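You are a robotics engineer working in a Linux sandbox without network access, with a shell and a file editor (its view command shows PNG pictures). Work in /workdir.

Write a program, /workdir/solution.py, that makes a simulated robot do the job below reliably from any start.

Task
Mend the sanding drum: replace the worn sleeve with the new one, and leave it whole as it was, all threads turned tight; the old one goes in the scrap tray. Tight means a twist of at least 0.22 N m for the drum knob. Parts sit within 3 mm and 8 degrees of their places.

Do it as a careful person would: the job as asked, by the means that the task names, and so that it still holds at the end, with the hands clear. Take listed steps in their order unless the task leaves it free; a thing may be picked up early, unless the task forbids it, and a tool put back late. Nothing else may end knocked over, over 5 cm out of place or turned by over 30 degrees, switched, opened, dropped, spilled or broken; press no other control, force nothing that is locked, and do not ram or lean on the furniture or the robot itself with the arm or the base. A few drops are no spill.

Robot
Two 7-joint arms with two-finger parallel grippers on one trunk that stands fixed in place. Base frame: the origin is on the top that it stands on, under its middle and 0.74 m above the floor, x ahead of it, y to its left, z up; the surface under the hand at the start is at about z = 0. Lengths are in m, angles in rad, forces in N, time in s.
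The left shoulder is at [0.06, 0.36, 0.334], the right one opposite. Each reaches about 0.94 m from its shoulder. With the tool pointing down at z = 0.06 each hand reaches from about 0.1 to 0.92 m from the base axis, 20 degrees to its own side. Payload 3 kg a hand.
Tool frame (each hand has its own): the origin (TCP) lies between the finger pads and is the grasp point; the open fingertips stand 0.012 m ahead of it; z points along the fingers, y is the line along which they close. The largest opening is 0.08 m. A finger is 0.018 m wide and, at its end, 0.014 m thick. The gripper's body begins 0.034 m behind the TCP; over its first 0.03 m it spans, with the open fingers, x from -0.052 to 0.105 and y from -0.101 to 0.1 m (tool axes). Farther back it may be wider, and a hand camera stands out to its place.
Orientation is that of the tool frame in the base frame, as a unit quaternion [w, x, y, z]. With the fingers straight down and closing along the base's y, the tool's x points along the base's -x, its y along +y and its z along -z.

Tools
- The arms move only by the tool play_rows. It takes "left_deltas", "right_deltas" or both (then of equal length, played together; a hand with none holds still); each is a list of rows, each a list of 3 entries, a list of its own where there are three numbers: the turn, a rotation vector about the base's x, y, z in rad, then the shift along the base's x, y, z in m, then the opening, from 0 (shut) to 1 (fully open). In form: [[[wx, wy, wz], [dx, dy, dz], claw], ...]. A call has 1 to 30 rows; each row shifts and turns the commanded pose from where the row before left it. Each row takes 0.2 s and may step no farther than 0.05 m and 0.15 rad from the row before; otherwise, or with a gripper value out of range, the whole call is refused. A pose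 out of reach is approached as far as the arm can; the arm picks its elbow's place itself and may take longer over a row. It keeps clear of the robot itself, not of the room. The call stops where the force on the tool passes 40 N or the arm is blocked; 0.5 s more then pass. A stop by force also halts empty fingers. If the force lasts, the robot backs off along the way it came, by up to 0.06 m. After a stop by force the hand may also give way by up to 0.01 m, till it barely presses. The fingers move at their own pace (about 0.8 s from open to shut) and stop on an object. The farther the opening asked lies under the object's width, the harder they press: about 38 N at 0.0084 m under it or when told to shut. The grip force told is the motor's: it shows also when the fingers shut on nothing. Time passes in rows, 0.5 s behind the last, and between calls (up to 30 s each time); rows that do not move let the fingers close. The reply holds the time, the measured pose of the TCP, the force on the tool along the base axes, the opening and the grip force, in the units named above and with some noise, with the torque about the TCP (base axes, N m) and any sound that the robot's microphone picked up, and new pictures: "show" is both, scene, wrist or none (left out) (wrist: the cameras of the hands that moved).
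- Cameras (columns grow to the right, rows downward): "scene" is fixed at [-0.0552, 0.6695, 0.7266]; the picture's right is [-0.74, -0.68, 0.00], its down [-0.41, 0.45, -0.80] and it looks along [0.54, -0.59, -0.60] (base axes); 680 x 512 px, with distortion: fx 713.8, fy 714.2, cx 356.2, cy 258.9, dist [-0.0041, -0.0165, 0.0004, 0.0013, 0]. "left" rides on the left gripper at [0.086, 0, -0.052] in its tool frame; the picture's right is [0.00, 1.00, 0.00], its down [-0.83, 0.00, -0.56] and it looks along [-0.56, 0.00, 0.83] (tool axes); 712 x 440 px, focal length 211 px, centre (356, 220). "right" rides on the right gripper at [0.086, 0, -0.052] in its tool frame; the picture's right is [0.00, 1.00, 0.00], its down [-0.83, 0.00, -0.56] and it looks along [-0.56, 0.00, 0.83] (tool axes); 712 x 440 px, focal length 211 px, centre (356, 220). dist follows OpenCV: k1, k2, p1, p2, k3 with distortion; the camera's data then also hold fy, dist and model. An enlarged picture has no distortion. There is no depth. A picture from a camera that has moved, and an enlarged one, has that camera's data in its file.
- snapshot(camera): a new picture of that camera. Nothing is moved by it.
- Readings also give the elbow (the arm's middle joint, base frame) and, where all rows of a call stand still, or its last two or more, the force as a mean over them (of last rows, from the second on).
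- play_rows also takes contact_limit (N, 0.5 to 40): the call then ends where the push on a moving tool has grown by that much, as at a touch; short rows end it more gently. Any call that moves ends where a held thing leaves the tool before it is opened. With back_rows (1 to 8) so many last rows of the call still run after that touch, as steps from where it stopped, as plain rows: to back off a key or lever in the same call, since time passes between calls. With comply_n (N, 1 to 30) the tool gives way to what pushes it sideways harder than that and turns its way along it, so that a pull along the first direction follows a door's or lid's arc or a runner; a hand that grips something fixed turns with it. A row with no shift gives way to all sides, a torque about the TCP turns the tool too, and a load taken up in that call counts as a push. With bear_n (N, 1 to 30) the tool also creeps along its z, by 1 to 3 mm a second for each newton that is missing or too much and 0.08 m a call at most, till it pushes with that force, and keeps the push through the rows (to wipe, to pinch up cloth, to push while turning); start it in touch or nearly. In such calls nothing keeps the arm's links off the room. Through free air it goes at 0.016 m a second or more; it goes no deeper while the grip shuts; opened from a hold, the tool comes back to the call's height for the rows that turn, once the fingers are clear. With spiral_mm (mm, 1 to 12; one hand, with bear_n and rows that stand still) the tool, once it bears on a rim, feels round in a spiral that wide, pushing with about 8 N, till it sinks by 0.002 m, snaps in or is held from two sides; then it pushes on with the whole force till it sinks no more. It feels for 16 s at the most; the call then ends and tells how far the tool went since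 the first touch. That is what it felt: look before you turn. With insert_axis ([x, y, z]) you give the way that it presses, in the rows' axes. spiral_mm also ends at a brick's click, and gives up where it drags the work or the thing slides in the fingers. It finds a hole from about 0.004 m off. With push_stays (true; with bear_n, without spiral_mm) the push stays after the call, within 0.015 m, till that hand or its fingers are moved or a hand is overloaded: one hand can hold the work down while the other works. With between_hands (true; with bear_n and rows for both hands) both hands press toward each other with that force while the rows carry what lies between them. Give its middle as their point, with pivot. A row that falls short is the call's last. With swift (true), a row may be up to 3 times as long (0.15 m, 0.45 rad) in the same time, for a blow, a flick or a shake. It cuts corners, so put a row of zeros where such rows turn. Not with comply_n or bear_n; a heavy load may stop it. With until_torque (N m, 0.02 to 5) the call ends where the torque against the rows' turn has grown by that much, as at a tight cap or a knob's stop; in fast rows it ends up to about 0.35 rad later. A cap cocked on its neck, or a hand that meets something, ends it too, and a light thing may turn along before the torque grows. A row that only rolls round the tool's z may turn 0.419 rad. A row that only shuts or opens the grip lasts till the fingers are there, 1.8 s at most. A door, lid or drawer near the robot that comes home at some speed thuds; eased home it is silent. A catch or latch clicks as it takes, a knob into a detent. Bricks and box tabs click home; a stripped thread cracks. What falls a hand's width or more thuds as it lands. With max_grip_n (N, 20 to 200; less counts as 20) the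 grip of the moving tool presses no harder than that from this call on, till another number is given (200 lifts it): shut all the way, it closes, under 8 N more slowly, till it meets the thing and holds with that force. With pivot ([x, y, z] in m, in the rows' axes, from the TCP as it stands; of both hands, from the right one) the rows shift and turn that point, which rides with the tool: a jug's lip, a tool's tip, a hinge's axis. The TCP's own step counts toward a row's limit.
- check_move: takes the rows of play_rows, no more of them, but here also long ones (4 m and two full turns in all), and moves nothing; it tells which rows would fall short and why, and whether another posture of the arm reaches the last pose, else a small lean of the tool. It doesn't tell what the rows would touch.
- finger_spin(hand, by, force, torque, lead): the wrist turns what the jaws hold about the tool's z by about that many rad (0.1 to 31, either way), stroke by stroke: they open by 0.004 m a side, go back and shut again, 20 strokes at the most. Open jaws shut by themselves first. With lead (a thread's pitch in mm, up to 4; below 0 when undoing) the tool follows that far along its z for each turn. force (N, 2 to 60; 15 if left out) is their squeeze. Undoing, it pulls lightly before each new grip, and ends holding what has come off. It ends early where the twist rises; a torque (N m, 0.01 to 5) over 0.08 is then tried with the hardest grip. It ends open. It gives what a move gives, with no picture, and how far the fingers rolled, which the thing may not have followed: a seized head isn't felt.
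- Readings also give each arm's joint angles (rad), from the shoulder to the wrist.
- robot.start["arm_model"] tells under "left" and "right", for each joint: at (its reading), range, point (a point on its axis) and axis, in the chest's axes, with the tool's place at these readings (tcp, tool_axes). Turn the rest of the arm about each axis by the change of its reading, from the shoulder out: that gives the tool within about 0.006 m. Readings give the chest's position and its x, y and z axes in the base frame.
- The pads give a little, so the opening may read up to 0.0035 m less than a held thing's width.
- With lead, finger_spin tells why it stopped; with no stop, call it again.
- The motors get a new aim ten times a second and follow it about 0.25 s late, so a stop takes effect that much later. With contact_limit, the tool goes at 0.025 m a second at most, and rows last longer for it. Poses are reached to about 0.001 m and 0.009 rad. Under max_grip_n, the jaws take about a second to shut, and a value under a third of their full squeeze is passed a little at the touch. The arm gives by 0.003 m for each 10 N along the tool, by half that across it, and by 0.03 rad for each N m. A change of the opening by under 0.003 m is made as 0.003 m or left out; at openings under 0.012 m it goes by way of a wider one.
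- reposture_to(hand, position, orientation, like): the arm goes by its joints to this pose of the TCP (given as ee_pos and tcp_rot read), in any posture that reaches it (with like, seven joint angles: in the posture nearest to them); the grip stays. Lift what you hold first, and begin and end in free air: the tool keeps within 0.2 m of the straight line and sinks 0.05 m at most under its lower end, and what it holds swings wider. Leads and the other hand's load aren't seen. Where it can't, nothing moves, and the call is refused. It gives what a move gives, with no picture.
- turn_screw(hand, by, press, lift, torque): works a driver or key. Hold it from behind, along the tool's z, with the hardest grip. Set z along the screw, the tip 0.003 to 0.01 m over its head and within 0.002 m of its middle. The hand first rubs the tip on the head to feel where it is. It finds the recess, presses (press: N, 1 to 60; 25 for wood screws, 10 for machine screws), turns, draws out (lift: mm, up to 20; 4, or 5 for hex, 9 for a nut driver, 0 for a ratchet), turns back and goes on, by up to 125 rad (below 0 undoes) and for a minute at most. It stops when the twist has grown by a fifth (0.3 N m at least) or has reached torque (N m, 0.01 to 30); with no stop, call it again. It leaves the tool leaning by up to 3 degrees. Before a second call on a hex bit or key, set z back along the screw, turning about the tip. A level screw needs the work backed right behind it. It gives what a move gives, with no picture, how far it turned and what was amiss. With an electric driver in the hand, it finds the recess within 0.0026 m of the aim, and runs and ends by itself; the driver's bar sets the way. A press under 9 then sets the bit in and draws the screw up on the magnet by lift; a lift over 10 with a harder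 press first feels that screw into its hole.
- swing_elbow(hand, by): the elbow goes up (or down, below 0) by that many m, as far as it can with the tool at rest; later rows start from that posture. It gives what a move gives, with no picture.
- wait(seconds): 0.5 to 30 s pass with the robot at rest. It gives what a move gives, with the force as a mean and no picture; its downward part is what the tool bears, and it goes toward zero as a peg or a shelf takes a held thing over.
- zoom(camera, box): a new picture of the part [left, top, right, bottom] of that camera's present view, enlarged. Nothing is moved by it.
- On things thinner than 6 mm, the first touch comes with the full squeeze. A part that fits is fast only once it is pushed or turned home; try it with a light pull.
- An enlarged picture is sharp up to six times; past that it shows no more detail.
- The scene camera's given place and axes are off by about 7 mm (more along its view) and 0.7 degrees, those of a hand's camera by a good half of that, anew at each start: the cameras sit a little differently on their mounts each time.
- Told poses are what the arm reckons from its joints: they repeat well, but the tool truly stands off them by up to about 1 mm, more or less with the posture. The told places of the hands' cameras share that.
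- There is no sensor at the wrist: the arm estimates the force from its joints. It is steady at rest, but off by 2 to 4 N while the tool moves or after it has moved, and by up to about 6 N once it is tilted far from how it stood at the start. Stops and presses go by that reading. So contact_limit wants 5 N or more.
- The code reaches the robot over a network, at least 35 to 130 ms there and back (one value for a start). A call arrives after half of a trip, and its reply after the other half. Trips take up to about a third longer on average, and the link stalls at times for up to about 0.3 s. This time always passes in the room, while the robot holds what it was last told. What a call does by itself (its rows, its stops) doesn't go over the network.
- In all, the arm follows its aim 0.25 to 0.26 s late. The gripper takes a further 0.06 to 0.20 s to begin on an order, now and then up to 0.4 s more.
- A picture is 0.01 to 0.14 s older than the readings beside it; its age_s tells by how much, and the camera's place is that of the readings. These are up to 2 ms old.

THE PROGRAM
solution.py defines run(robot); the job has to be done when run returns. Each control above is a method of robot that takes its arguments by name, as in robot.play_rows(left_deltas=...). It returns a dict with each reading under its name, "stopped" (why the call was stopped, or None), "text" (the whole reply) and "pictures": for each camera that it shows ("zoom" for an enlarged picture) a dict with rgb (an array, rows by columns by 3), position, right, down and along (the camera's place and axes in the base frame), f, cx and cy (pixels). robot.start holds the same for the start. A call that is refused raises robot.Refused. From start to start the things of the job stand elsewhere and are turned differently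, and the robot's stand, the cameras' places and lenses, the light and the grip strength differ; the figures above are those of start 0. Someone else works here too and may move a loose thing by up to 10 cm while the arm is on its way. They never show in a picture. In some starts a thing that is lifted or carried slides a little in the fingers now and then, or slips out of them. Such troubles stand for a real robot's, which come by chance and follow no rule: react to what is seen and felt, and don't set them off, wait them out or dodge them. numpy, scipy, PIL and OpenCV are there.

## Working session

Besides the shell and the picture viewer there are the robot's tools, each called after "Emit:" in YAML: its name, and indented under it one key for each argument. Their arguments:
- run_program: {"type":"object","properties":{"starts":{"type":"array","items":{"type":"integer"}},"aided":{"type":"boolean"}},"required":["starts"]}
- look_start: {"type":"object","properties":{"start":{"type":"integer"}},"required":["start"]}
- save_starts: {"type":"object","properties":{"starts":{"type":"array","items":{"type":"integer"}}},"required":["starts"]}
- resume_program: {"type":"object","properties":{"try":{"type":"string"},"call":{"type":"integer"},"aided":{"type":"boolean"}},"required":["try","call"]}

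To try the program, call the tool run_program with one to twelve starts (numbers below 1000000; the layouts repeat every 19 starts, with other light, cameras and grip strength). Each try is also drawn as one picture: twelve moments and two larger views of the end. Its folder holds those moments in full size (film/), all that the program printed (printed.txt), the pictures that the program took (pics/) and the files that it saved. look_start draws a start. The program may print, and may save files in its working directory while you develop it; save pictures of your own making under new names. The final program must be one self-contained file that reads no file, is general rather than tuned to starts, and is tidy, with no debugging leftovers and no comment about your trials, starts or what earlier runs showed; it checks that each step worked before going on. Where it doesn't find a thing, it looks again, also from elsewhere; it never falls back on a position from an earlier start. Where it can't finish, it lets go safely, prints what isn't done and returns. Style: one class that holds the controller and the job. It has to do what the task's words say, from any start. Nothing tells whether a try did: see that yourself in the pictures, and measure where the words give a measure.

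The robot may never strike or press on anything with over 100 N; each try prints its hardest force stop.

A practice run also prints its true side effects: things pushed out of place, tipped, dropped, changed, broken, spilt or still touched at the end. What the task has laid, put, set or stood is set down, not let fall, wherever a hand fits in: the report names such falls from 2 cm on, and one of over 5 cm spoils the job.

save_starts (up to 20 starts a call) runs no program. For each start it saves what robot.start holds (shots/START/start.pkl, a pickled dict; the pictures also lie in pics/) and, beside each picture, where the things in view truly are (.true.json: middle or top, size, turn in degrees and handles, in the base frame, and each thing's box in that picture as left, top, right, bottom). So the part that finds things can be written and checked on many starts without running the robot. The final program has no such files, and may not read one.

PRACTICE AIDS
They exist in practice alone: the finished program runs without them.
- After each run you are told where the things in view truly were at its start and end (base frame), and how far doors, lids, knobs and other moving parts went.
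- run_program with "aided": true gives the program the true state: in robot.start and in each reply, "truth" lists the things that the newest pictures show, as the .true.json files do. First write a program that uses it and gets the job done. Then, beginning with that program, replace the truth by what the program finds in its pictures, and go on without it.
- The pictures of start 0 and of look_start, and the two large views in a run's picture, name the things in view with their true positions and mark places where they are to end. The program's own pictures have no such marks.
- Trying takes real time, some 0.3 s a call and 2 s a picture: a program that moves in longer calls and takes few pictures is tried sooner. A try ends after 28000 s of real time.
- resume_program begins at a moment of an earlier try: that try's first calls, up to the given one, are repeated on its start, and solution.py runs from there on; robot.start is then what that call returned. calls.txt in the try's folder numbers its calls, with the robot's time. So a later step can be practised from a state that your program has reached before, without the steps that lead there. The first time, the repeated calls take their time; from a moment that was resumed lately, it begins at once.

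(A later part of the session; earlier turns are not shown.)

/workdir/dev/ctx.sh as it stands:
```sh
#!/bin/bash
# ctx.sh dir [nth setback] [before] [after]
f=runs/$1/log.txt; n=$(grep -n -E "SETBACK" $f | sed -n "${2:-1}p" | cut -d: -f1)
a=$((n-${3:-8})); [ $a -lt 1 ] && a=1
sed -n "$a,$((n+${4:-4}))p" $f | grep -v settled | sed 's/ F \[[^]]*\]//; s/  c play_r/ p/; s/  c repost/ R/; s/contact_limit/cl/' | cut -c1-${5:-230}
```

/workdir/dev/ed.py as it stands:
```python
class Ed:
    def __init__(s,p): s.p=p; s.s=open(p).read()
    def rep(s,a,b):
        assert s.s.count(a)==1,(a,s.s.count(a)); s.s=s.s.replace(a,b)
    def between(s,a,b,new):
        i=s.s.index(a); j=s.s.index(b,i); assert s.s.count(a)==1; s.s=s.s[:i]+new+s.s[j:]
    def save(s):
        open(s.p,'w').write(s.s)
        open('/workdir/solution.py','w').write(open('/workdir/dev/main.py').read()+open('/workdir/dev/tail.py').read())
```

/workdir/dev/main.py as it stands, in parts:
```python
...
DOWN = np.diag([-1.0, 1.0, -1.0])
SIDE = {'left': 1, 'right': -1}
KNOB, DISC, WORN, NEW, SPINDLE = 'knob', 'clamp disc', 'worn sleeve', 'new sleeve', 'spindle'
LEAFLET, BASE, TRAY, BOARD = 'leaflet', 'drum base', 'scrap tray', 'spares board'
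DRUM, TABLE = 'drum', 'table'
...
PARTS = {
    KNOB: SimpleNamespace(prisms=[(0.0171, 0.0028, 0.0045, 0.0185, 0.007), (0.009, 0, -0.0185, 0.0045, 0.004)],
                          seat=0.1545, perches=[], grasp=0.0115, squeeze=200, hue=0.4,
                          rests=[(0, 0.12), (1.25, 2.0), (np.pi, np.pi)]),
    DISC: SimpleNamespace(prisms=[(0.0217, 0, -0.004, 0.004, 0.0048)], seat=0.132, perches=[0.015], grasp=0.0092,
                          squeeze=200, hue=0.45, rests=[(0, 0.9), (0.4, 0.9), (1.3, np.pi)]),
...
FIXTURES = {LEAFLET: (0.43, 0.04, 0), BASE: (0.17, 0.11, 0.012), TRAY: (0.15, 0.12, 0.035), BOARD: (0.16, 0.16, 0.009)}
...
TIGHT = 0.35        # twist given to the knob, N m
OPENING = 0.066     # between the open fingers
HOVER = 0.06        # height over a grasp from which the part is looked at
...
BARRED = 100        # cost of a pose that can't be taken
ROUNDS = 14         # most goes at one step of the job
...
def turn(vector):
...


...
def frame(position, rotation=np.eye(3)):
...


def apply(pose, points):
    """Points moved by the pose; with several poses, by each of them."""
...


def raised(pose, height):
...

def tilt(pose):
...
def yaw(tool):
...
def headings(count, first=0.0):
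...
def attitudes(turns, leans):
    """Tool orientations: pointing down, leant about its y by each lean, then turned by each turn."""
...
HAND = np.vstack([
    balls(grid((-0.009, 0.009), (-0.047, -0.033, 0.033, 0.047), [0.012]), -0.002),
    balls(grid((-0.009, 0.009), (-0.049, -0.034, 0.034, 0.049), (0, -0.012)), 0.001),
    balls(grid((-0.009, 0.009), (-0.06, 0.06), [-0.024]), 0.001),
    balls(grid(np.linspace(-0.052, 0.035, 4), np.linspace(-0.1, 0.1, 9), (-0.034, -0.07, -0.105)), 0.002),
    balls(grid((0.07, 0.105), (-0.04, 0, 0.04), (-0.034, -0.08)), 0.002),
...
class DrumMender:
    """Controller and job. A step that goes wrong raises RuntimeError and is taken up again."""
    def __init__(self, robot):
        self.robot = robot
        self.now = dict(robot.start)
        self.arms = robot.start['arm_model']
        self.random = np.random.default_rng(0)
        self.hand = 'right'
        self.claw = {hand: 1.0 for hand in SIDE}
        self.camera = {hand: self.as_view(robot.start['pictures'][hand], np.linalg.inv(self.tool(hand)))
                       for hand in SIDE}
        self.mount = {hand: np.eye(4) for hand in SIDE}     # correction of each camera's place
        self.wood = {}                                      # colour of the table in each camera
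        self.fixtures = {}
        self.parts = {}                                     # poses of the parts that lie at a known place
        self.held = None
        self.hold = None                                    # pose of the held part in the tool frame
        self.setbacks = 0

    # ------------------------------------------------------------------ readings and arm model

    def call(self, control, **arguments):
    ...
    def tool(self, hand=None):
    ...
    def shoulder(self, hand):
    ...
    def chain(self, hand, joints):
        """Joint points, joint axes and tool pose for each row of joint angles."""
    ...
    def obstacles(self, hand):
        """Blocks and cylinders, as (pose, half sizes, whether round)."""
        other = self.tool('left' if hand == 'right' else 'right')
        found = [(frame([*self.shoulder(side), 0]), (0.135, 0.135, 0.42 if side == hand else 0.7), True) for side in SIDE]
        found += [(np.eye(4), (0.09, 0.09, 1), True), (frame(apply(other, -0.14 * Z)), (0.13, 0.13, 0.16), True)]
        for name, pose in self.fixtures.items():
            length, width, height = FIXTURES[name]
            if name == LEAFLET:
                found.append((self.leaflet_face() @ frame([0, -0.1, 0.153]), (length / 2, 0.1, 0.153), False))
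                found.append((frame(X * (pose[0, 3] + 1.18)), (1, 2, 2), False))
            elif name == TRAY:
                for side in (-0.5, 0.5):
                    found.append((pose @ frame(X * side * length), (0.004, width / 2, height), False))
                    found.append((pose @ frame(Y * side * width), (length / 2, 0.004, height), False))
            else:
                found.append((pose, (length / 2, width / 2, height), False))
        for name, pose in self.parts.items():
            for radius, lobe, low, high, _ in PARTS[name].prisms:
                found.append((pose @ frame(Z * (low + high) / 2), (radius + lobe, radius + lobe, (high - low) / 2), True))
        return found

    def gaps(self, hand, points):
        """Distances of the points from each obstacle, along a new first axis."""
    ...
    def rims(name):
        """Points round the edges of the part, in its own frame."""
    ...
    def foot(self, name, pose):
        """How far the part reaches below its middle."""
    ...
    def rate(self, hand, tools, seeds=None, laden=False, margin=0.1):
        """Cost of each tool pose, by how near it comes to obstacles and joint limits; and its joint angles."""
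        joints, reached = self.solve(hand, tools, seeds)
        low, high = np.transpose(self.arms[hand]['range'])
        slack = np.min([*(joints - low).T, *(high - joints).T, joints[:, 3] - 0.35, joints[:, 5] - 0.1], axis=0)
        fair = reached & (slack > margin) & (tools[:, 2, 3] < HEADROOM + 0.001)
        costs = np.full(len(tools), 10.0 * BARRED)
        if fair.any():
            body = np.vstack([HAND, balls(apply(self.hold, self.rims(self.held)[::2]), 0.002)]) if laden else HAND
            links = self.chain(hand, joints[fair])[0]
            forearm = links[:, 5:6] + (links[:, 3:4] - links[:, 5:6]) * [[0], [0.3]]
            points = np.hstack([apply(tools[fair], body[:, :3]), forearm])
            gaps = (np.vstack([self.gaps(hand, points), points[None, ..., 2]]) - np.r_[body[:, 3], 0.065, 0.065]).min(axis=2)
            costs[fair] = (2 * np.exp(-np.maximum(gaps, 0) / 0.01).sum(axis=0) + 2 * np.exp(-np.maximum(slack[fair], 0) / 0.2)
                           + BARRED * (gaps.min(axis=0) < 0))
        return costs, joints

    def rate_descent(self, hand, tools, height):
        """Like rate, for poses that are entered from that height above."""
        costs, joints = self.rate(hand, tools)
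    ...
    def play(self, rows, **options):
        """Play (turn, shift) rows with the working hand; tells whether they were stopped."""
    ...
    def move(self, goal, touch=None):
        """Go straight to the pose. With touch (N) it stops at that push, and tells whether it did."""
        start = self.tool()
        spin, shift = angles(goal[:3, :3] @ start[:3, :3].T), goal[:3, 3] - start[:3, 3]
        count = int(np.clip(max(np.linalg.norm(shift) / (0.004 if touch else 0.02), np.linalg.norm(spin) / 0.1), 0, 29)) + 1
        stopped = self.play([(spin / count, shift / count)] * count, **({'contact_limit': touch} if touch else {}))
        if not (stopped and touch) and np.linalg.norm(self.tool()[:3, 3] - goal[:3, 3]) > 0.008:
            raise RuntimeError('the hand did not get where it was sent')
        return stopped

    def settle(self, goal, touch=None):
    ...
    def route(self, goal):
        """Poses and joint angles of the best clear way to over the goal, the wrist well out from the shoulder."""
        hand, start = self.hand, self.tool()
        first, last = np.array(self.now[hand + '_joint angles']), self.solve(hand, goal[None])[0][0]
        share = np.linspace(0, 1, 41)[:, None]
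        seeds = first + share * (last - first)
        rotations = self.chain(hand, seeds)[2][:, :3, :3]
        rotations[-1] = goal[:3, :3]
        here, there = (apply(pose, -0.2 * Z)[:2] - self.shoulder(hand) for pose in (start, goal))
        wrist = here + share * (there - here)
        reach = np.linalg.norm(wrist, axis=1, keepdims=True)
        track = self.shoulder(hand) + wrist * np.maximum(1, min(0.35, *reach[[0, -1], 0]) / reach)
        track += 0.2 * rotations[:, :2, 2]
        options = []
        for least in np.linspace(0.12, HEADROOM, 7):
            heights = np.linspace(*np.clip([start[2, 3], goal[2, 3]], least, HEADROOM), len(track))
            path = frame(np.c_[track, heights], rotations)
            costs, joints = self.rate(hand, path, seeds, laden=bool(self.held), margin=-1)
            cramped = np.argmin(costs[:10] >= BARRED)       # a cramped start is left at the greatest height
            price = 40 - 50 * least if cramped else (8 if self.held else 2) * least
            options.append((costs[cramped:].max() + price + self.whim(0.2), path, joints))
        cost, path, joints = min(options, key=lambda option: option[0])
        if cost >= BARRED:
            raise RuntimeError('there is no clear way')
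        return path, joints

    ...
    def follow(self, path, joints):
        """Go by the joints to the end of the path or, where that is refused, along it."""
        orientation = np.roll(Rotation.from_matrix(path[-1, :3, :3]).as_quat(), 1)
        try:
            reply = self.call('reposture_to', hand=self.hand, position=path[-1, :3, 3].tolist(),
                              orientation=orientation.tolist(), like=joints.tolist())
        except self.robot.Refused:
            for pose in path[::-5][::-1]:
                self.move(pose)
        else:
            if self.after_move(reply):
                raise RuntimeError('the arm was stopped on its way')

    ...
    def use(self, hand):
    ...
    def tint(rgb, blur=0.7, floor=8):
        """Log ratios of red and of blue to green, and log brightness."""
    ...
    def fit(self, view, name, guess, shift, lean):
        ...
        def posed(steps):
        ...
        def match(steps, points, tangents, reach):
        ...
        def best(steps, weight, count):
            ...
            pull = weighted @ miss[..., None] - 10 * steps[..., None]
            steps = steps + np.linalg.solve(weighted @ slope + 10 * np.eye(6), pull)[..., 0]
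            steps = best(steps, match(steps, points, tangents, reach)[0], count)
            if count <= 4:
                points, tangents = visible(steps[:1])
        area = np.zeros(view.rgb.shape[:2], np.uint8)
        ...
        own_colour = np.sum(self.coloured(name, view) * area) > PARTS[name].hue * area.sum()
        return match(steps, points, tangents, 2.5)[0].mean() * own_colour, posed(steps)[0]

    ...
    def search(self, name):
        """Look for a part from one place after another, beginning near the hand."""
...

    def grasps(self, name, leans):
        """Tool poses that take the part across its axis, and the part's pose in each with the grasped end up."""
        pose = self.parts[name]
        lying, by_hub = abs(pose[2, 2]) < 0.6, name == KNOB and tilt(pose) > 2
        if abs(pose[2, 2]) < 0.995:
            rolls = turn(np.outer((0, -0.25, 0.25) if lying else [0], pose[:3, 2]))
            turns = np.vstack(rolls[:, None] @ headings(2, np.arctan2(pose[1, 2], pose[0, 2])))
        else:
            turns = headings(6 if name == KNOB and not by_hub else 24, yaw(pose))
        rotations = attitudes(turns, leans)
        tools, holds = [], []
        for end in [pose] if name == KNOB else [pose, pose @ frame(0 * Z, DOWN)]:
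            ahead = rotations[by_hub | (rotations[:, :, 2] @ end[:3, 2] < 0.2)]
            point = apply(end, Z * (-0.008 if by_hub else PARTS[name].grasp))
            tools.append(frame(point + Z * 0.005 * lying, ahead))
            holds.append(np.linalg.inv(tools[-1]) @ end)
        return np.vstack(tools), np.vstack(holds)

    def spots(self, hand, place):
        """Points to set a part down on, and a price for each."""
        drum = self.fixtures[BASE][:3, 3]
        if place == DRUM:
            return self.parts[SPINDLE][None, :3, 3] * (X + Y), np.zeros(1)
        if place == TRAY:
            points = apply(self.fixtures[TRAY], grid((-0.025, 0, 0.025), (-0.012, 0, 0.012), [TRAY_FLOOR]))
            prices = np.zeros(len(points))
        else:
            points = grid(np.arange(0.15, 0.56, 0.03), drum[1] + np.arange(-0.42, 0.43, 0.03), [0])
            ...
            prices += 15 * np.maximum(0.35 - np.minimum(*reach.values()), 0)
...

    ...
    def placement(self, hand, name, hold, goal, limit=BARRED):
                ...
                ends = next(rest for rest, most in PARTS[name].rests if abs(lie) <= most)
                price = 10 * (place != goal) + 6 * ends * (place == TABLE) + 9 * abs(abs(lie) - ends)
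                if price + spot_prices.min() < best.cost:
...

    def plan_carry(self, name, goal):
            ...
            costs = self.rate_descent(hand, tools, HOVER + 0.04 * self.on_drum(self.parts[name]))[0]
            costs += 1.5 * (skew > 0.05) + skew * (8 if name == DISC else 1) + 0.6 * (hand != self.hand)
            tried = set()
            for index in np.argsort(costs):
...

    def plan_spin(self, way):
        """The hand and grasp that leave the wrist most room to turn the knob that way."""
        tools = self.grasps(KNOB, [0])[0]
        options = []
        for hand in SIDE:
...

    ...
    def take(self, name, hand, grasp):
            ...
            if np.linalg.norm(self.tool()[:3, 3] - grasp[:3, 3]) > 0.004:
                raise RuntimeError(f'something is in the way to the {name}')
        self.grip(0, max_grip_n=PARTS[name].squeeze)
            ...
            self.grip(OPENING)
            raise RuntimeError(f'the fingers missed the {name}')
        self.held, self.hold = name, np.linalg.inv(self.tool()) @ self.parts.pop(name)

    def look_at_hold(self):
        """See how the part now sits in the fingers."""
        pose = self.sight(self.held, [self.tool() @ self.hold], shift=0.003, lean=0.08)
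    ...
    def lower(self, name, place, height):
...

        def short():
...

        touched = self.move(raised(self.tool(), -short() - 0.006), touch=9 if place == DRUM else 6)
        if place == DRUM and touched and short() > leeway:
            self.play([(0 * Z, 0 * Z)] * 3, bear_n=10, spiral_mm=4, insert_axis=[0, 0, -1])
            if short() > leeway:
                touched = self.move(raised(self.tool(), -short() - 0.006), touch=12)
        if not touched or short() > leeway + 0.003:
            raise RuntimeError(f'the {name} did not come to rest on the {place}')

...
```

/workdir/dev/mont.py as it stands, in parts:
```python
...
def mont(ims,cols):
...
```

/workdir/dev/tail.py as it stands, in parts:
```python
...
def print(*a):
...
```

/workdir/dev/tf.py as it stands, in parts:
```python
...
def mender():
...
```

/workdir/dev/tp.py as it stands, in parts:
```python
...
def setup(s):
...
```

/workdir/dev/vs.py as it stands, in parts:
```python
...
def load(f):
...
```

```bash
cd /workdir; cat > dev/brief.sh <<'E'
#!/bin/bash
# brief.sh dir from-pattern [max lines]
sed -n "/$2/,\$p" runs/$1/log.txt | grep -E 'STEP|TAKE|LOWER|SETBACK|REFUSED|FAIL|stopped: |thud|out of reach' | sed 's/ F \[[^]]*\]//; s/  c play_r/ p/' | cut -c1-${4:-150} | head -${3:-30}
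E
chmod +x dev/brief.sh; echo == 4; dev/brief.sh 020_start4 "STEP bring (.new" 24;  dev/ctx.sh 020_start4 1 7 0 330; echo == 9; dev/brief.sh 020_start9 "STEP bring (.new" 34
```

```text
== 4
432 STEP bring ('new sleeve', 'drum') real 354
432 TAKE new sleeve right [0.349 0.231 0.026] lean 0.7 yaw 2.16
445 REFUSED reposture_to it found no way there; nothing moved {'hand': 'right', 'position': [0.3487758627515972, 0.2313882848439621, 0.226666666666666
450  p r  [0.3456, 0.2139, 0.2267] w 0.0664 q [0.59, 0.99, 1.1, 1.32, -1.16, 1.94, -0.4] ['right hand out of reach, approached as far as the arm can: 
450 SETBACK RuntimeError('the hand did not get where it was sent')
450 TAKE new sleeve right [0.349 0.231 0.026] lean 0.7 yaw 2.16
454 REFUSED reposture_to it found no way there; nothing moved {'hand': 'right', 'position': [0.3420182599600304, 0.21026458015387325, 0.21602666666666
456  p r  [0.3441, 0.2124, 0.2231] w 0.0664 q [0.54, 1.14, 1.3, 1.3, -1.34, 2.08, -0.39] ['right hand out of reach, approached as far as the arm can: 
456 REFUSED reposture_to it found no way there; nothing moved {'hand': 'right', 'position': [0.34013622029880786, 0.20931194044792778, 0.2053533333333
457  p r  [0.3441, 0.2124, 0.2232] w 0.0664 q [0.54, 1.14, 1.3, 1.3, -1.34, 2.08, -0.39] ['right hand out of reach, approached as far as the arm can: 
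457 SETBACK RuntimeError('the hand did not get where it was sent')
457 TAKE new sleeve right [0.349 0.231 0.026] lean 0.7 yaw 2.16
462 REFUSED reposture_to it found no way there; nothing moved {'hand': 'right', 'position': [0.34374462888930557, 0.20734136649048668, 0.2144733333333
464  p r  [0.3437, 0.211, 0.2205] w 0.0664 q [0.51, 1.36, 1.55, 1.29, -1.6, 2.27, -0.41] ['right hand out of reach, approached as far as the arm can: 
464 REFUSED reposture_to it found no way there; nothing moved {'hand': 'right', 'position': [0.34320009448200417, 0.20449442154720965, 0.2057466666666
465  p r  [0.3437, 0.211, 0.2204] w 0.0664 q [0.51, 1.36, 1.55, 1.29, -1.6, 2.27, -0.41] ['right hand out of reach, approached as far as the arm can: 
465 SETBACK RuntimeError('the hand did not get where it was sent')
465 TAKE new sleeve right [0.349 0.231 0.026] lean 0.7 yaw 2.16
469 REFUSED reposture_to it found no way there; nothing moved {'hand': 'right', 'position': [0.34978374067478096, 0.20661492558579186, 0.21334], 'orie
471  p r  [0.3436, 0.211, 0.2204] w 0.0664 q [0.51, 1.36, 1.55, 1.29, -1.6, 2.27, -0.41] ['right hand out of reach, approached as far as the arm can: 
471 SETBACK RuntimeError('the hand did not get where it was sent')
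471 TAKE new sleeve right [0.349 0.231 0.026] lean 0.6 yaw 2.16
475 REFUSED reposture_to it found no way there; nothing moved {'hand': 'right', 'position': [0.35159451715626894, 0.20750157747547224, 0.2093400000000
477  p r  [0.3436, 0.211, 0.2204] w 0.0664 q [0.51, 1.36, 1.55, 1.29, -1.6, 2.27, -0.41] ['right hand out of reach, approached as far as the arm can: 
442  p r  [0.3497, -0.1362, 0.2272] w 0.0664 q [0.64, -0.4, 0.02, 2.78, -0.0, 0.75, 1.06] 
443  R r  [0.3229, -0.0117, 0.2268] w 0.0664 q [0.88, -0.09, 0.08, 2.43, -0.14, 0.98, 0.48] 
445  R r  [0.3279, 0.1036, 0.2264] w 0.0664 q [1.09, 0.27, 0.05, 1.97, -0.32, 1.26, -0.1] 
445 REFUSED reposture_to it found no way there; nothing moved {'hand': 'right', 'position': [0.3487758627515972, 0.2313882848439621, 0.22666666666666668], 'orientation': [0.1619861621720008, 0.8279465196776988, -0.44376306087351397, 0.30222407187803874], 'like': [1.2768614255475386, 0.7371317487484927, 0.0, 1.2686286227841896, -
446  p r  [0.3321, 0.1303, 0.2276] w 0.0664 q [1.11, 0.36, 0.08, 1.84, -0.38, 1.34, -0.23] 
447  p r  [0.3395, 0.1799, 0.2255] w 0.0664 q [1.14, 0.54, 0.1, 1.58, -0.48, 1.48, -0.47] 
450  p r  [0.3456, 0.2139, 0.2267] w 0.0664 q [0.59, 0.99, 1.1, 1.32, -1.16, 1.94, -0.4] ['right hand out of reach, approached as far as the arm can: row 3 (row 3: the arm would meet the other arm; sho']
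450 SETBACK RuntimeError('the hand did not get where it was sent')
== 9
410 STEP bring ('new sleeve', 'drum') real 329
410 TAKE new sleeve right [0.394 0.222 0.078] lean 0.0 yaw -0.26
438 SETBACK RuntimeError('the new sleeve slipped out of the fingers')
447 TAKE new sleeve right [0.348 0.113 0.026] lean 0.3 yaw -1.71
467 sight 44 new sleeve  1 0.00 FAIL ([0.3433, 0.0834, 0.0215], 90.1) d [0.3 0.4 0.3] err [ 0.4  1.2 -0.6] truetilt 90
489 SETBACK RuntimeError('the new sleeve was not where it was expected')
489 TAKE new sleeve right [0.348 0.114 0.026] lean 0.3 yaw -1.71
503 sight 48 new sleeve  1 0.00 FAIL ([0.3432, 0.0833, 0.0212], 90.0) d [ 0.1  0.  -0.3] err [ 0.4  1.2 -0.3] truetilt 90
526 SETBACK RuntimeError('the new sleeve was not where it was expected')
526 TAKE new sleeve right [0.348 0.114 0.026] lean 0.3 yaw -1.71
540 sight 52 new sleeve  1 0.00 FAIL ([0.3431, 0.0833, 0.0214], 89.9) d [-0.  -0.   0.1] err [ 0.3  1.1 -0.6] truetilt 90
562 SETBACK RuntimeError('the new sleeve was not where it was expected')
562 TAKE new sleeve right [0.348 0.113 0.027] lean 0.3 yaw -1.71
575 sight 56 new sleeve  1 0.00 FAIL ([0.3431, 0.0831, 0.0214], 89.9) d [-0.1  0.  -0.1] err [ 0.1  1.1 -0.4] truetilt 90
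599 SETBACK RuntimeError('the new sleeve was not where it was expected')
599 TAKE new sleeve right [0.348 0.114 0.026] lean 0.7 yaw 1.43
633 LOWER new sleeve table [ 0.42   -0.4206  0.0508] hold [19.9  0.8 23. ] [ 0.75 -0.    0.66]
638 TAKE new sleeve right [ 0.442 -0.443  0.026] lean 0.8 yaw -0.79
663 LOWER new sleeve table [ 0.42   -0.3903  0.0515] hold [17.6  0.4 26.7] [0.7  0.   0.72]
669 TAKE new sleeve right [ 0.443 -0.412  0.026] lean 0.7 yaw -0.78
693 LOWER new sleeve table [ 0.4501 -0.4202  0.0509] hold [20.6  0.7 25.9] [0.75 0.   0.66]
699 TAKE new sleeve right [ 0.44  -0.392  0.026] lean 0.7 yaw 1.95
727 SETBACK RuntimeError('the new sleeve slipped out of the fingers')
741 TAKE new sleeve right [ 0.352 -0.489  0.026] lean 0.8 yaw -1.55
765 LOWER new sleeve table [ 0.4198 -0.4154  0.051 ] hold [17.7  0.7 27.8] [ 0.67 -0.    0.74]
770 TAKE new sleeve right [ 0.408 -0.445  0.026] lean 0.7 yaw -1.96
796 LOWER new sleeve table [ 0.4503 -0.3259  0.0509] hold [19.8  0.9 24.3] [ 0.75 -0.    0.66]
801 TAKE new sleeve right [ 0.451 -0.357  0.026] lean 0.8 yaw -1.58
825 LOWER new sleeve table [ 0.4499 -0.2959  0.0512] hold [15.6  0.5 27.8] [ 0.66 -0.    0.75]
830 TAKE new sleeve right [ 0.463 -0.326  0.026] lean 0.3 yaw 1.96
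846 sight 88 new sleeve  1 0.00 FAIL ([0.4499, -0.2962, 0.0212], 90.1) d [-0.1  0.1  0.1] err [ 0.4 -0.7 -0.3] truetilt 90
866 SETBACK RuntimeError('the new sleeve was not where it was expected')
866 TAKE new sleeve right [ 0.462 -0.325  0.026] lean 0.7 yaw -1.18
889 REFUSED reposture_to it found no way there; nothing moved {'hand': 'right', 'position': [0.4521925096821695, -0.3307672410731599, 0.12], 'orientat
```

```bash
cd /workdir; python - <<'E'
import cv2,glob,sys,pickle
sys.path.insert(0,'dev')
from mont import mont
import numpy as np
from main import *
ims=[cv2.resize(cv2.imread(f'runs/020_start9/s{k:03d}.jpg'),(330,330)) for k in (43,44,88)]
cv2.imwrite('/tmp/m.png',mont(ims,3))
d=pickle.load(open('runs/020_start9/s044.pkl','rb')); rgb=cv2.imdecode(d['rgb'],1)[...,::-1].astype(np.float32)
t=DrumMender.tint(rgb)-d['wood']; h=len(t)//2
print(d['wood']); print(t[h-100:h+101:25,h].round(2))
E
grep -h -E 'REFUSED|would meet' runs/0{17,18,19,20}_*/log.txt | grep -v 'start4' | cut -c1-120 | sort | uniq -c | sort -rn | head -5; grep -c REFUSED runs/020_*/log.txt | tr '\n' ' '; dev/ctx.sh 020_start7 1 6 10
```

```text
[ 0.25398302 -0.430027    4.617276  ]
[[ 0.03  0.02 -1.5 ]
 [ 0.15 -0.02 -1.8 ]
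 [ 0.07 -0.05 -1.73]
 [ 0.03 -0.16 -0.28]
 [ 0.01 -0.03  0.02]
 [ 0.   -0.14 -0.07]
 [-0.44 -0.35 -1.16]
 [ 0.32  0.11 -1.04]
 [-0.77 -0.15 -0.28]]
      2 446 REFUSED reposture_to it found no way there; nothing moved {'hand': 'right', 'position': [0.245738966388531, 0.077256
      1 889 REFUSED reposture_to it found no way there; nothing moved {'hand': 'right', 'position': [0.4521925096821695, -0.3307
      1 536   c play_r r  [0.3483, 0.2313, 0.2016] w 0.0664 F [-0.9, 0.6, 2.1] q [0.52, 1.23, 1.36, 1.3, -1.42, 2.02, -0.45] ['r
      1 535   c play_r r  [0.3483, 0.2313, 0.2016] w 0.0664 F [-0.9, 0.5, 2.1] q [0.52, 1.23, 1.36, 1.3, -1.42, 2.02, -0.45] ['r
      1 534 REFUSED reposture_to it found no way there; nothing moved {'hand': 'right', 'position': [0.34879966310378474, 0.2215
runs/020_start10/log.txt:1 runs/020_start13/log.txt:0 runs/020_start14/log.txt:0 runs/020_start15/log.txt:0 runs/020_start16/log.txt:1 runs/020_start17/log.txt:0 runs/020_start4/log.txt:21 runs/020_start7/log.txt:0 runs/020_start8/log.txt:0 runs/020_start9/log.txt:1 382 sight 33 clamp disc held 1 0.82  ([0.3611, -0.1149, 0.042], 23.3) d [0.6 0.4 0.2] err [-1.   1.1 -0.4] truetilt 23
383  p r  [0.3621, -0.1169, 0.0505] w 0.0428 q [0.57, 0.3, 0.04, 2.51, 0.34, 0.69, 0.31] 
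383 LOWER clamp disc table [ 0.3597 -0.1164  0.0421] hold [-1.   0.5  8.7] [-0.01 -0.   -1.  ]
385  p r {'cl': 6} [0.362, -0.1166, 0.0149] w 0.0428 q [0.56, 0.41, 0.06, 2.48, 0.37, 0.61, 0.29] 
385 lowered short -5.7
385 SETBACK RuntimeError('the clamp disc did not come to rest on the table')
387  p r  [0.3619, -0.1174, 0.1191] w 0.0428 q [0.56, 0.11, 0.04, 2.54, 0.29, 0.85, 0.38] 
388  p r  [0.362, -0.1164, 0.1203] w 0.0428 q [0.56, 0.1, 0.04, 2.53, 0.29, 0.86, 0.37] 
389  p r  [0.3629, -0.1161, 0.0504] w 0.0428 q [0.56, 0.3, 0.06, 2.51, 0.33, 0.68, 0.32] 
389 sight 34 clamp disc held 1 0.82  ([0.3608, -0.1153, 0.0424], 6.7) d [0.2 0.4 0.5] err [-0.6  0.7 -0.7] truetilt 5
391  p r  [0.3618, -0.117, 0.0504] w 0.0428 q [0.56, 0.3, 0.06, 2.52, 0.33, 0.68, 0.32] 
391 LOWER clamp disc table [ 0.3597 -0.1162  0.0424] hold [-1.1  0.9  8.2] [ 0.27 -0.03 -0.96]
393  p r {'cl': 6} [0.3624, -0.1172, 0.0149] w 0.0428 q [0.55, 0.41, 0.07, 2.49, 0.35, 0.6, 0.29] 
393 lowered short -5.2
393 SETBACK RuntimeError('the clamp disc did not come to rest on the table')
```

View /tmp/m.png

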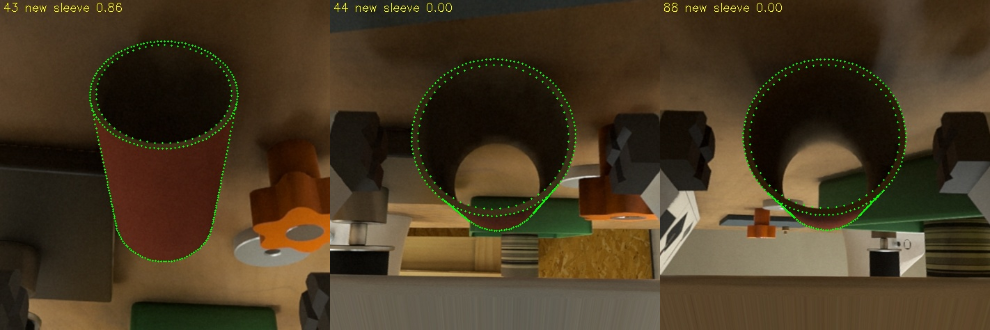

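```bash
cd /workdir; cat > dev/arm2.py <<'E'
import sys,re,glob; sys.path.insert(0,'dev'); from tf import *
m=mender()
def pts(h,q):
    P,A,T=m.chain(h,np.array([q])); P=P[0]; T=T[0]
    k=[np.r_[P[0,:2],0],P[1],P[3],P[5],apply(T,-0.2*Z),apply(T,-0.07*Z)]
    return k,T
def seg(k): return [np.linspace(k[i],k[i+1],12) for i in range(len(k)-1)]
def dist(qa,qb):
    ka,Ta=pts('left',qa); kb,Tb=pts('right',qb); A=seg(ka); B=seg(kb)
    D=np.array([[np.linalg.norm(a[:,None]-b,axis=2).min() for b in B] for a in A]); i=np.unravel_index(D.argmin(),D.shape)
    return D.min(),i,ka,kb
for f in sorted(glob.glob('runs/0[12]*/log.txt')):
    if f<'runs/017': continue
    q={'l':[-0.075,-0.443,0.007,2.517,0.003,1.068,-0.072],'r':[0.677,-0.375,0.192,2.222,0.072,1.29,0.836]}; best=(9,); seen=0
    for l in open(f):
        g=re.search(r'  c \S+ ([lr]) .* q (\[[^]]*\])',l)
        if g:
            q[g[1]]=eval(g[2]); d=dist(q['l'],q['r'])
            if 'would meet' in l:
                if not seen: print(f[5:16],'MEET',round(d[0],3),d[1],np.round(d[2],2).tolist(),np.round(d[3],2).tolist())
                seen=1
            elif d[0]<best[0] and not seen: best=(round(d[0],3),tuple(map(int,d[1])),g[1])
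        g=re.search(r"REFUSED.*'hand': '(.).*'position': (\[[^]]*\]).*'like': (\[[^]]*\])",l)
        if g and not seen:
            r=dict(q); r[g[1]]=eval(g[3]); d=dist(r['l'],r['r']); print(f[5:16],'REF',g[1],round(d[0],3),tuple(map(int,d[1])),np.round(eval(g[2]),2),np.round(q[g[1]],1),np.round(r[g[1]],1))
    if best[0]<0.25: print(f[5:16],'min',best)
E
python dev/arm2.py
```

```text
017_start0/ min (np.float64(0.22), (0, 4), 'r')
018_start11 min (np.float64(0.237), (3, 2), 'l')
019_start1/ min (np.float64(0.24), (3, 2), 'l')
019_start18 REF r 0.334 (0, 4) [0.25 0.08 0.16] [ 1.1  0.9  0.1  1.1 -0.3  1.8 -0.4] [ 1.1  0.4  0.   1.9  0.2  1.5 -1.5]
019_start18 REF r 0.334 (0, 4) [0.25 0.08 0.16] [ 1.1  0.9  0.1  1.1 -0.3  1.8 -0.4] [ 1.   0.4  0.   1.9  0.2  1.5 -1.6]
019_start18 REF r 0.334 (0, 4) [0.25 0.08 0.16] [ 1.1  0.9  0.1  1.1 -0.3  1.8 -0.4] [ 1.   0.4  0.   1.9  0.2  1.5 -1.6]
019_start18 REF r 0.345 (0, 4) [0.25 0.06 0.16] [ 1.1  0.9  0.1  1.1 -0.3  1.8 -0.4] [ 1.   0.4  0.   2.   0.2  1.5 -1.6]
019_start18 REF r 0.33 (0, 4) [0.26 0.07 0.16] [ 1.1  0.9  0.1  1.1 -0.3  1.8 -0.4] [ 1.1  0.5  0.   1.9  0.1  1.5 -1.6]
020_start10 REF l 0.257 (4, 0) [ 0.3  -0.28  0.12] [ 1.2  0.6  0.   1.4 -0.   1.1  0.5] [ 1.2  0.7  0.   1.7 -0.   0.8 -1.9]
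020_start10 min (np.float64(0.227), (4, 0), 'l')
020_start16 REF r 0.331 (1, 4) [0.26 0.1  0.28] [-0.5  0.6  1.8  2.3 -0.6  1.1 -3.5] [ 0.1 -0.1  1.1  2.3  0.2  0.9 -3.2]
020_start4/ REF r 0.219 (1, 3) [0.35 0.23 0.23] [ 1.1  0.3  0.   2.  -0.3  1.3 -0.1] [ 1.3  0.7  0.   1.3 -0.5  1.6 -0.8]
020_start4/ MEET 0.229 (np.int64(0), np.int64(3)) [[0.06, 0.36, 0.0], [0.06, 0.36, 0.33], [-0.01, 0.28, 0.64], [0.2, 0.57, 0.47], [0.25, 0.64, 0.46], [0.25, 0.64, 0.33]] [[0.06, -0.36, 0.0], [0.06, -0.36, 0.33], [0.26, -0.14, 0.48], [0.28, 0.25, 0.44], [0.28, 0.32, 0.39], [0.32, 0.25, 0.28]]
020_start9/ REF r 0.689 (1, 1) [ 0.45 -0.33  0.12] [-0.1  0.2 -0.   2.5  0.7  1.   0.5] [-0.2  0.3  0.   2.4  0.8  1.2 -2.7]
```

```bash
cd /workdir; python - <<'E'
import sys; sys.path.insert(0,'dev')
from ed import Ed
e=Ed('dev/main.py')
e.between("        other = self.tool('left' if hand == 'right' else 'right')","        for name, pose in self.fixtures.items():","""        other = 'left' if hand == 'right' else 'right'
        found = [(frame([*self.shoulder(side), 0]), (0.135, 0.135, 0.42), True) for side in SIDE]
        found += [(np.eye(4), (0.09, 0.09, 1), True), (frame([*self.shoulder(other), 0.5]), (0.185, 0.185, 0.24), True),
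                  (frame(apply(self.tool(other), -0.14 * Z)), (0.13, 0.13, 0.16), True)]
""")
e.rep("""                           + BARRED * (gaps.min(axis=0) < 0))
""","""                           + BARRED * (gaps.min(axis=0) < 0))
        for pose in self.failed[hand]:
            near = np.linalg.norm(tools[:, :2, 3] - pose[:2, 3], axis=1) < 0.05
            costs += 5 * (near & (np.sum(tools[:, :3, :3] * pose[:3, :3], axis=(1, 2)) > 2.8))
""")
e.rep("""        self.setbacks = 0

    # ---""","""        self.setbacks = 0
        self.failed = {hand: [] for hand in SIDE}           # tool poses that went wrong in this step

    # ---""")
e.rep("""            raise RuntimeError('the hand did not get where it was sent')
        return stopped
""","""            raise self.failure(goal, 'the hand did not get where it was sent')
        return stopped

    def failure(self, pose, reason):
        self.failed[self.hand].append(pose)
        return RuntimeError(reason)
""")
e.rep("raise RuntimeError('the arm was stopped on its way')","raise self.failure(path[-1], 'the arm was stopped on its way')")
e.rep("raise RuntimeError('there is no clear way')","raise self.failure(goal, 'there is no clear way')")
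e.rep("raise RuntimeError(f'something is in the way to the {name}')","raise self.failure(grasp, f'something is in the way to the {name}')")
e.rep("raise RuntimeError(f'the fingers missed the {name}')","raise self.failure(grasp, f'the fingers missed the {name}')")
e.rep("""        self.setbacks = 0
        for _ in range(ROUNDS):""","""        self.setbacks, self.failed = 0, {hand: [] for hand in SIDE}
        for _ in range(ROUNDS):""")
e.rep("""np.linalg.inv(self.tool()) @ self.parts.pop(name)
""","""np.linalg.inv(self.tool()) @ self.parts.pop(name)
        if name != KNOB and np.linalg.inv(self.hold)[2, 3] < 0:
            self.hold = self.hold @ frame(0 * Z, DOWN)
""")
e.rep("""        return match(steps, points, tangents, 2.5)[0].mean() * own_colour, posed(steps)[0]""","""        tracked_tube = name in (WORN, NEW) and (name == self.held or name in self.parts)    # may be seen end on
        return match(steps, points, tangents, 2.5)[0].mean() * (own_colour or tracked_tube), posed(steps)[0]""")
e.rep("+ 9 * abs(abs(lie) - ends)","+ 15 * abs(abs(lie) - ends)")
e.rep("""        touched = self.move(raised(self.tool(), -short() - 0.006), touch=9 if place == DRUM else 6)
        if place == DRUM and touched and short() > leeway:
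            self.play([(0 * Z, 0 * Z)] * 3, bear_n=10, spiral_mm=4, insert_axis=[0, 0, -1])
            if short() > leeway:
                touched = self.move(raised(self.tool(), -short() - 0.006), touch=12)
""","""        def press(force, beyond):
            return self.move(raised(self.tool(), -short() - beyond), touch=force)

        touched = press(9, 0.006) if place == DRUM else press(6, 0.018)
        if place == DRUM and touched and short() > leeway:
            self.play([(0 * Z, 0 * Z)] * 3, bear_n=10, spiral_mm=4, insert_axis=[0, 0, -1])
            touched = short() < leeway or press(12, 0.006)
""")
e.save()
E
python dev/tp.py | grep -E '^( 2| 4| 6| 7|10|11|12|18)'
```

```text
 2 rr | l 0.0>0.0 table lie0.0 c5 2s [ 0.36 -0.1 ] | l 0.0>0.0 scrap lie0.0 c1 5s | r 0.3>1.3 table lie0.0 c15 6s [0.45 0.23]
 4 rr | r 0.0>0.0 table lie0.0 c5 1s [0.36 0.05] | r 0.0>0.0 scrap lie0.0 c2 2s | l 0.4>0.3 table lie1.6 c23 5s [ 0.18 -0.01]
 6 ll | l 0.0>0.0 table lie0.0 c3 1s [ 0.39 -0.16] | l 0.0>0.0 scrap lie0.0 c1 5s | l 0.4>1.2 table lie0.0 c14 5s [0.42 0.05]
 7 rr | l 0.0>0.0 table lie0.0 c4 2s [ 0.36 -0.12] | l 0.4>0.4 scrap lie0.0 c2 8s | r 0.0>0.0 drum lie0.0 c2 1s
10 rr | l 0.0>0.0 table lie0.0 c4 2s [ 0.42 -0.14] | l 0.0>0.0 scrap lie0.0 c2 5s | r 0.0>0.0 drum lie0.0 c2 1s
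11 rr | r 0.0>0.0 table lie0.0 c4 1s [0.24 0.07] | l 0.0>0.0 scrap lie0.0 c2 6s | r 0.7>0.9 table lie0.0 c13 5s [0.21 0.04]
12 rr | r 0.0>0.0 table lie0.0 c7 3s [0.39 0.  ] | l 0.0>0.0 scrap lie0.0 c1 4s | r 0.2>1.4 table lie0.2 c19 4s [0.33 0.09]
18 rr | r 0.0>0.0 table lie0.0 c4 1s [0.27 0.05] | l 0.0>0.0 scrap lie0.0 c1 3s | r 0.7>0.9 table lie0.0 c13 5s [ 0.21 -0.01]
```

```bash
cd /workdir; cat > dev/tg.py <<'E'
import sys; sys.path.insert(0,'dev'); from tp import *
import matplotlib; matplotlib.use('Agg')
E
python -c "import matplotlib" 2>&1; cat > dev/tg.py <<'E'
import sys; sys.path.insert(0,'dev'); from tp import *
from mont import mont
rng=np.random.default_rng(1)
kinds=[(KNOB,0),(KNOB,1.25),(KNOB,np.pi),(DISC,0),(NEW,0),(NEW,np.pi/2)]
stat={k:[0,0] for k in kinds}; ims=[]
for s in (0,2,4,7,12,13):
    m=setup(s)
    if TRAY not in m.fixtures: continue
    for n in (KNOB,DISC,WORN,NEW): del m.parts[n]
    im=np.full((420,640,3),255,np.uint8); px=lambda p:(int(320-p[1]*600),int(420-p[0]*600))
    for n,P in m.fixtures.items():
        l,w,h=FIXTURES[n]; cv2.polylines(im,[np.array([px(p) for p in apply(P,np.array([[l,w,0],[l,-w,0],[-l,-w,0],[-l,w,0]])/2)])],True,(0,0,0),1)
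    for h in SIDE: cv2.circle(im,px(m.shoulder(h)),60,(0,0,0))
    for i in range(260):
        name,lie=kinds[i%6]; R=turn(Z*rng.uniform(0,6.3))@turn(Y*lie); p=np.r_[rng.uniform(0.12,0.62),rng.uniform(-0.45,0.45),0]
        for n,h in ((BASE,0.012),(BOARD,0.009),(TRAY,0.004)):
            if n in m.fixtures and np.all(np.abs(apply(np.linalg.inv(m.fixtures[n]),p)[:2])<np.array(FIXTURES[n][:2])/2): p[2]=h
        P=frame(p+Z*(m.foot(name,R)+0.0005),R)
        if m.gaps('left',np.vstack([apply(P,m.rims(name)),P[None,:3,3]])).min()<0: continue
        m.parts[name]=P; tools,holds=m.grasps(name,np.arange(-1,1.01,0.1))
        c=min(m.rate_descent(h,tools,HOVER)[0].min() for h in SIDE); del m.parts[name]
        stat[(name,lie)][0]+=1; stat[(name,lie)][1]+=c>=BARRED
        cv2.putText(im,'KkUDSL'[i%6],(px(p)[0]-4,px(p)[1]+4),0,0.4,(0,0,255) if c>=BARRED else (0,170,0),1+int(c>=BARRED))
    ims.append(im)
print(stat); cv2.imwrite('/tmp/m.png',mont(ims,2))
E
time python dev/tg.py
```

```text
Traceback (most recent call last):
  File "<string>", line 1, in <module>
    import matplotlib
ModuleNotFoundError: No module named 'matplotlib'
{('knob', 0): [189, np.int64(28)], ('knob', 1.25): [162, np.int64(53)], ('knob', 3.141592653589793): [173, np.int64(26)], ('clamp disc', 0): [156, np.int64(39)], ('new sleeve', 0): [154, np.int64(1)], ('new sleeve', 1.5707963267948966): [141, np.int64(26)]}
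real	4m11.175s
user	4m2.143s
sys	0m3.385s
```

View /tmp/m.png

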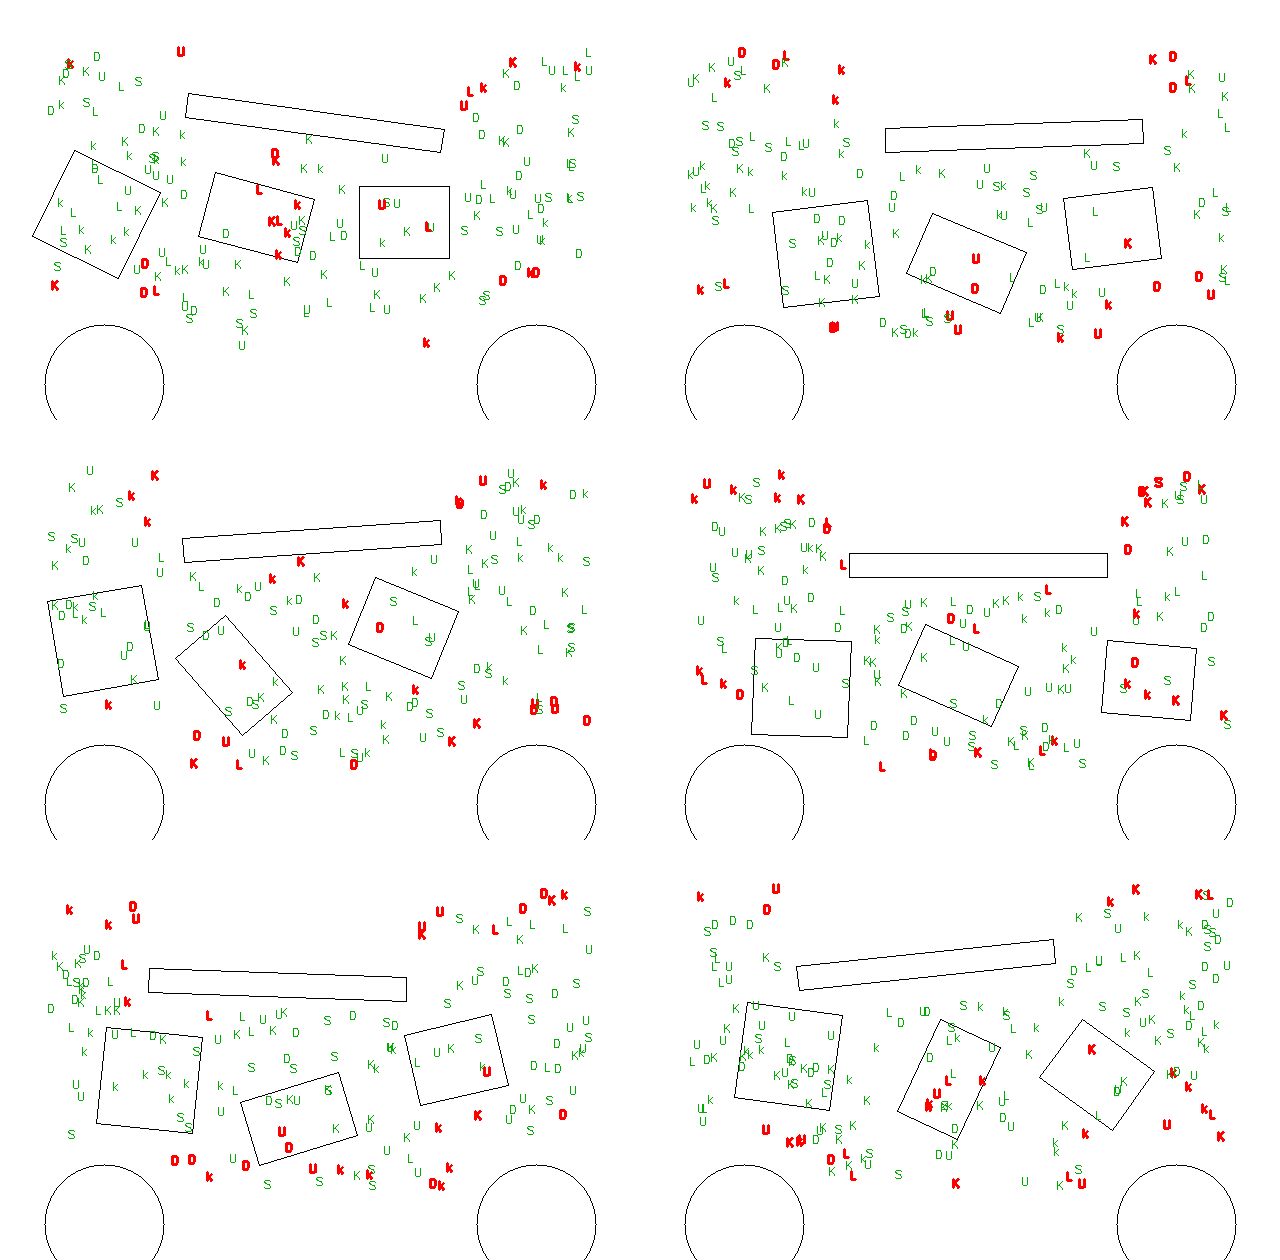

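```bash
cd /workdir; python - <<'E'
import sys; sys.path.insert(0,'dev')
from ed import Ed
e=Ed('dev/main.py')
e.rep("OPENING = 0.066 ","OPENING = 0.058 ")
e.rep("(-0.047, -0.033, 0.033, 0.047), [0.012]","(-0.043, -0.029, 0.029, 0.043), [0.012]")
e.rep("(-0.049, -0.034, 0.034, 0.049), (0, -0.012)","(-0.045, -0.03, 0.03, 0.045), (0, -0.012)")
e.rep("(-0.06, 0.06), [-0.024]","(-0.056, 0.056), [-0.024]")
e.rep("joints[:, 3] - 0.35, joints[:, 5] - 0.1], axis=0)","joints[:, 3] - 0.35], axis=0)")
e.rep("""2 * np.exp(-np.maximum(slack[fair], 0) / 0.2)
                           + BARRED * (gaps.min(axis=0) < 0))""","""2 * np.exp(-np.maximum(slack[fair], 0) / 0.2)
                           + 12 * np.clip(0.35 - joints[fair, 5], 0, 0.4) + BARRED * (gaps.min(axis=0) < 0))""")
e.between("    def grasps(self, name, leans):","    def spots(",'''    def grasps(self, name, leans):
        """Tool poses that take the part, and the part's pose in each with the grasped end up."""
        pose = self.parts[name]
        lying, by_hub = abs(pose[2, 2]) < 0.6, name == KNOB and tilt(pose) > 2
        if abs(pose[2, 2]) < 0.995:
            rolls = turn(np.outer((0, -0.25, 0.25) if lying else [0], pose[:3, 2]))
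            turns = np.vstack(rolls[:, None] @ headings(12 if name == KNOB else 2, np.arctan2(pose[1, 2], pose[0, 2])))
        else:
            turns = headings(24, yaw(pose))
        rotations = attitudes(turns, leans)
        tools, holds = [], []
        for end in [pose] if name == KNOB else [pose, pose @ frame(0 * Z, DOWN)]:
            ahead = rotations[by_hub | (rotations[:, :, 2] @ end[:3, 2] < 0.35)]
            tools.append(frame(apply(end, Z * (-0.008 if by_hub else PARTS[name].grasp)) + Z * 0.005 * lying, ahead))
            tips = apply(tools[-1], HAND[:8, :3])[..., 2].min(axis=1, initial=1)
            tools[-1][:, 2, 3] += np.maximum(pose[2, 3] - self.foot(name, pose) + 0.001 - tips, 0)
            holds.append(np.linalg.inv(tools[-1]) @ end)
        return np.vstack(tools), np.vstack(holds)

    @staticmethod
    def unsteadiness(name, holds):
        """How likely the part is to shift as the fingers shut: 0 where they meet it squarely."""
        closing = holds[:, 1, :3]
        off_lobes = np.sin(3 * np.arctan2(closing[:, 1], closing[:, 0])) ** 2 * (name == KNOB)
        return 8 * np.abs(closing[:, 2]) + 1.5 * off_lobes

''')
e.rep("""            costs += 1.5 * (skew > 0.05) + skew * (8 if name == DISC else 1) + 0.6 * (hand != self.hand)
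""","""            costs += 1.5 * (skew > 0.05) + skew * (8 if name == DISC else 1) + self.unsteadiness(name, holds)
            costs += 0.6 * (hand != self.hand)
""")
e.rep("tools = self.grasps(KNOB, [0])[0]\n","tools, holds = self.grasps(KNOB, [0])\n        tools = tools[self.unsteadiness(KNOB, holds) < 0.7]\n")
e.save()
E
grep -n "off_lobes\|np.cos(6" dev/main.py | head; sed -i 's/for s in (0,2,4,7,12,13)/for s in (0,4,7,12)/; s/range(260)/range(300)/; s/uniform(0.12,0.62),rng.uniform(-0.45,0.45)/uniform(0.14,0.56),rng.uniform(-0.38,0.38)/' dev/tg.py; time python dev/tg.py
```

```text
479:            wall = outward * (radius + lobe * np.cos(6 * angle))[:, None]
493:            inside = distance < radius + lobe * np.cos(6 * bearing) - 0.0003
768:        off_lobes = np.sin(3 * np.arctan2(closing[:, 1], closing[:, 0])) ** 2 * (name == KNOB)
769:        return 8 * np.abs(closing[:, 2]) + 1.5 * off_lobes
{('knob', 0): [144, np.int64(9)], ('knob', 1.25): [118, np.int64(9)], ('knob', 3.141592653589793): [125, np.int64(7)], ('clamp disc', 0): [127, np.int64(16)], ('new sleeve', 0): [110, np.int64(1)], ('new sleeve', 1.5707963267948966): [107, np.int64(10)]}
real	5m22.378s
user	5m12.432s
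sys	0m5.721s
```

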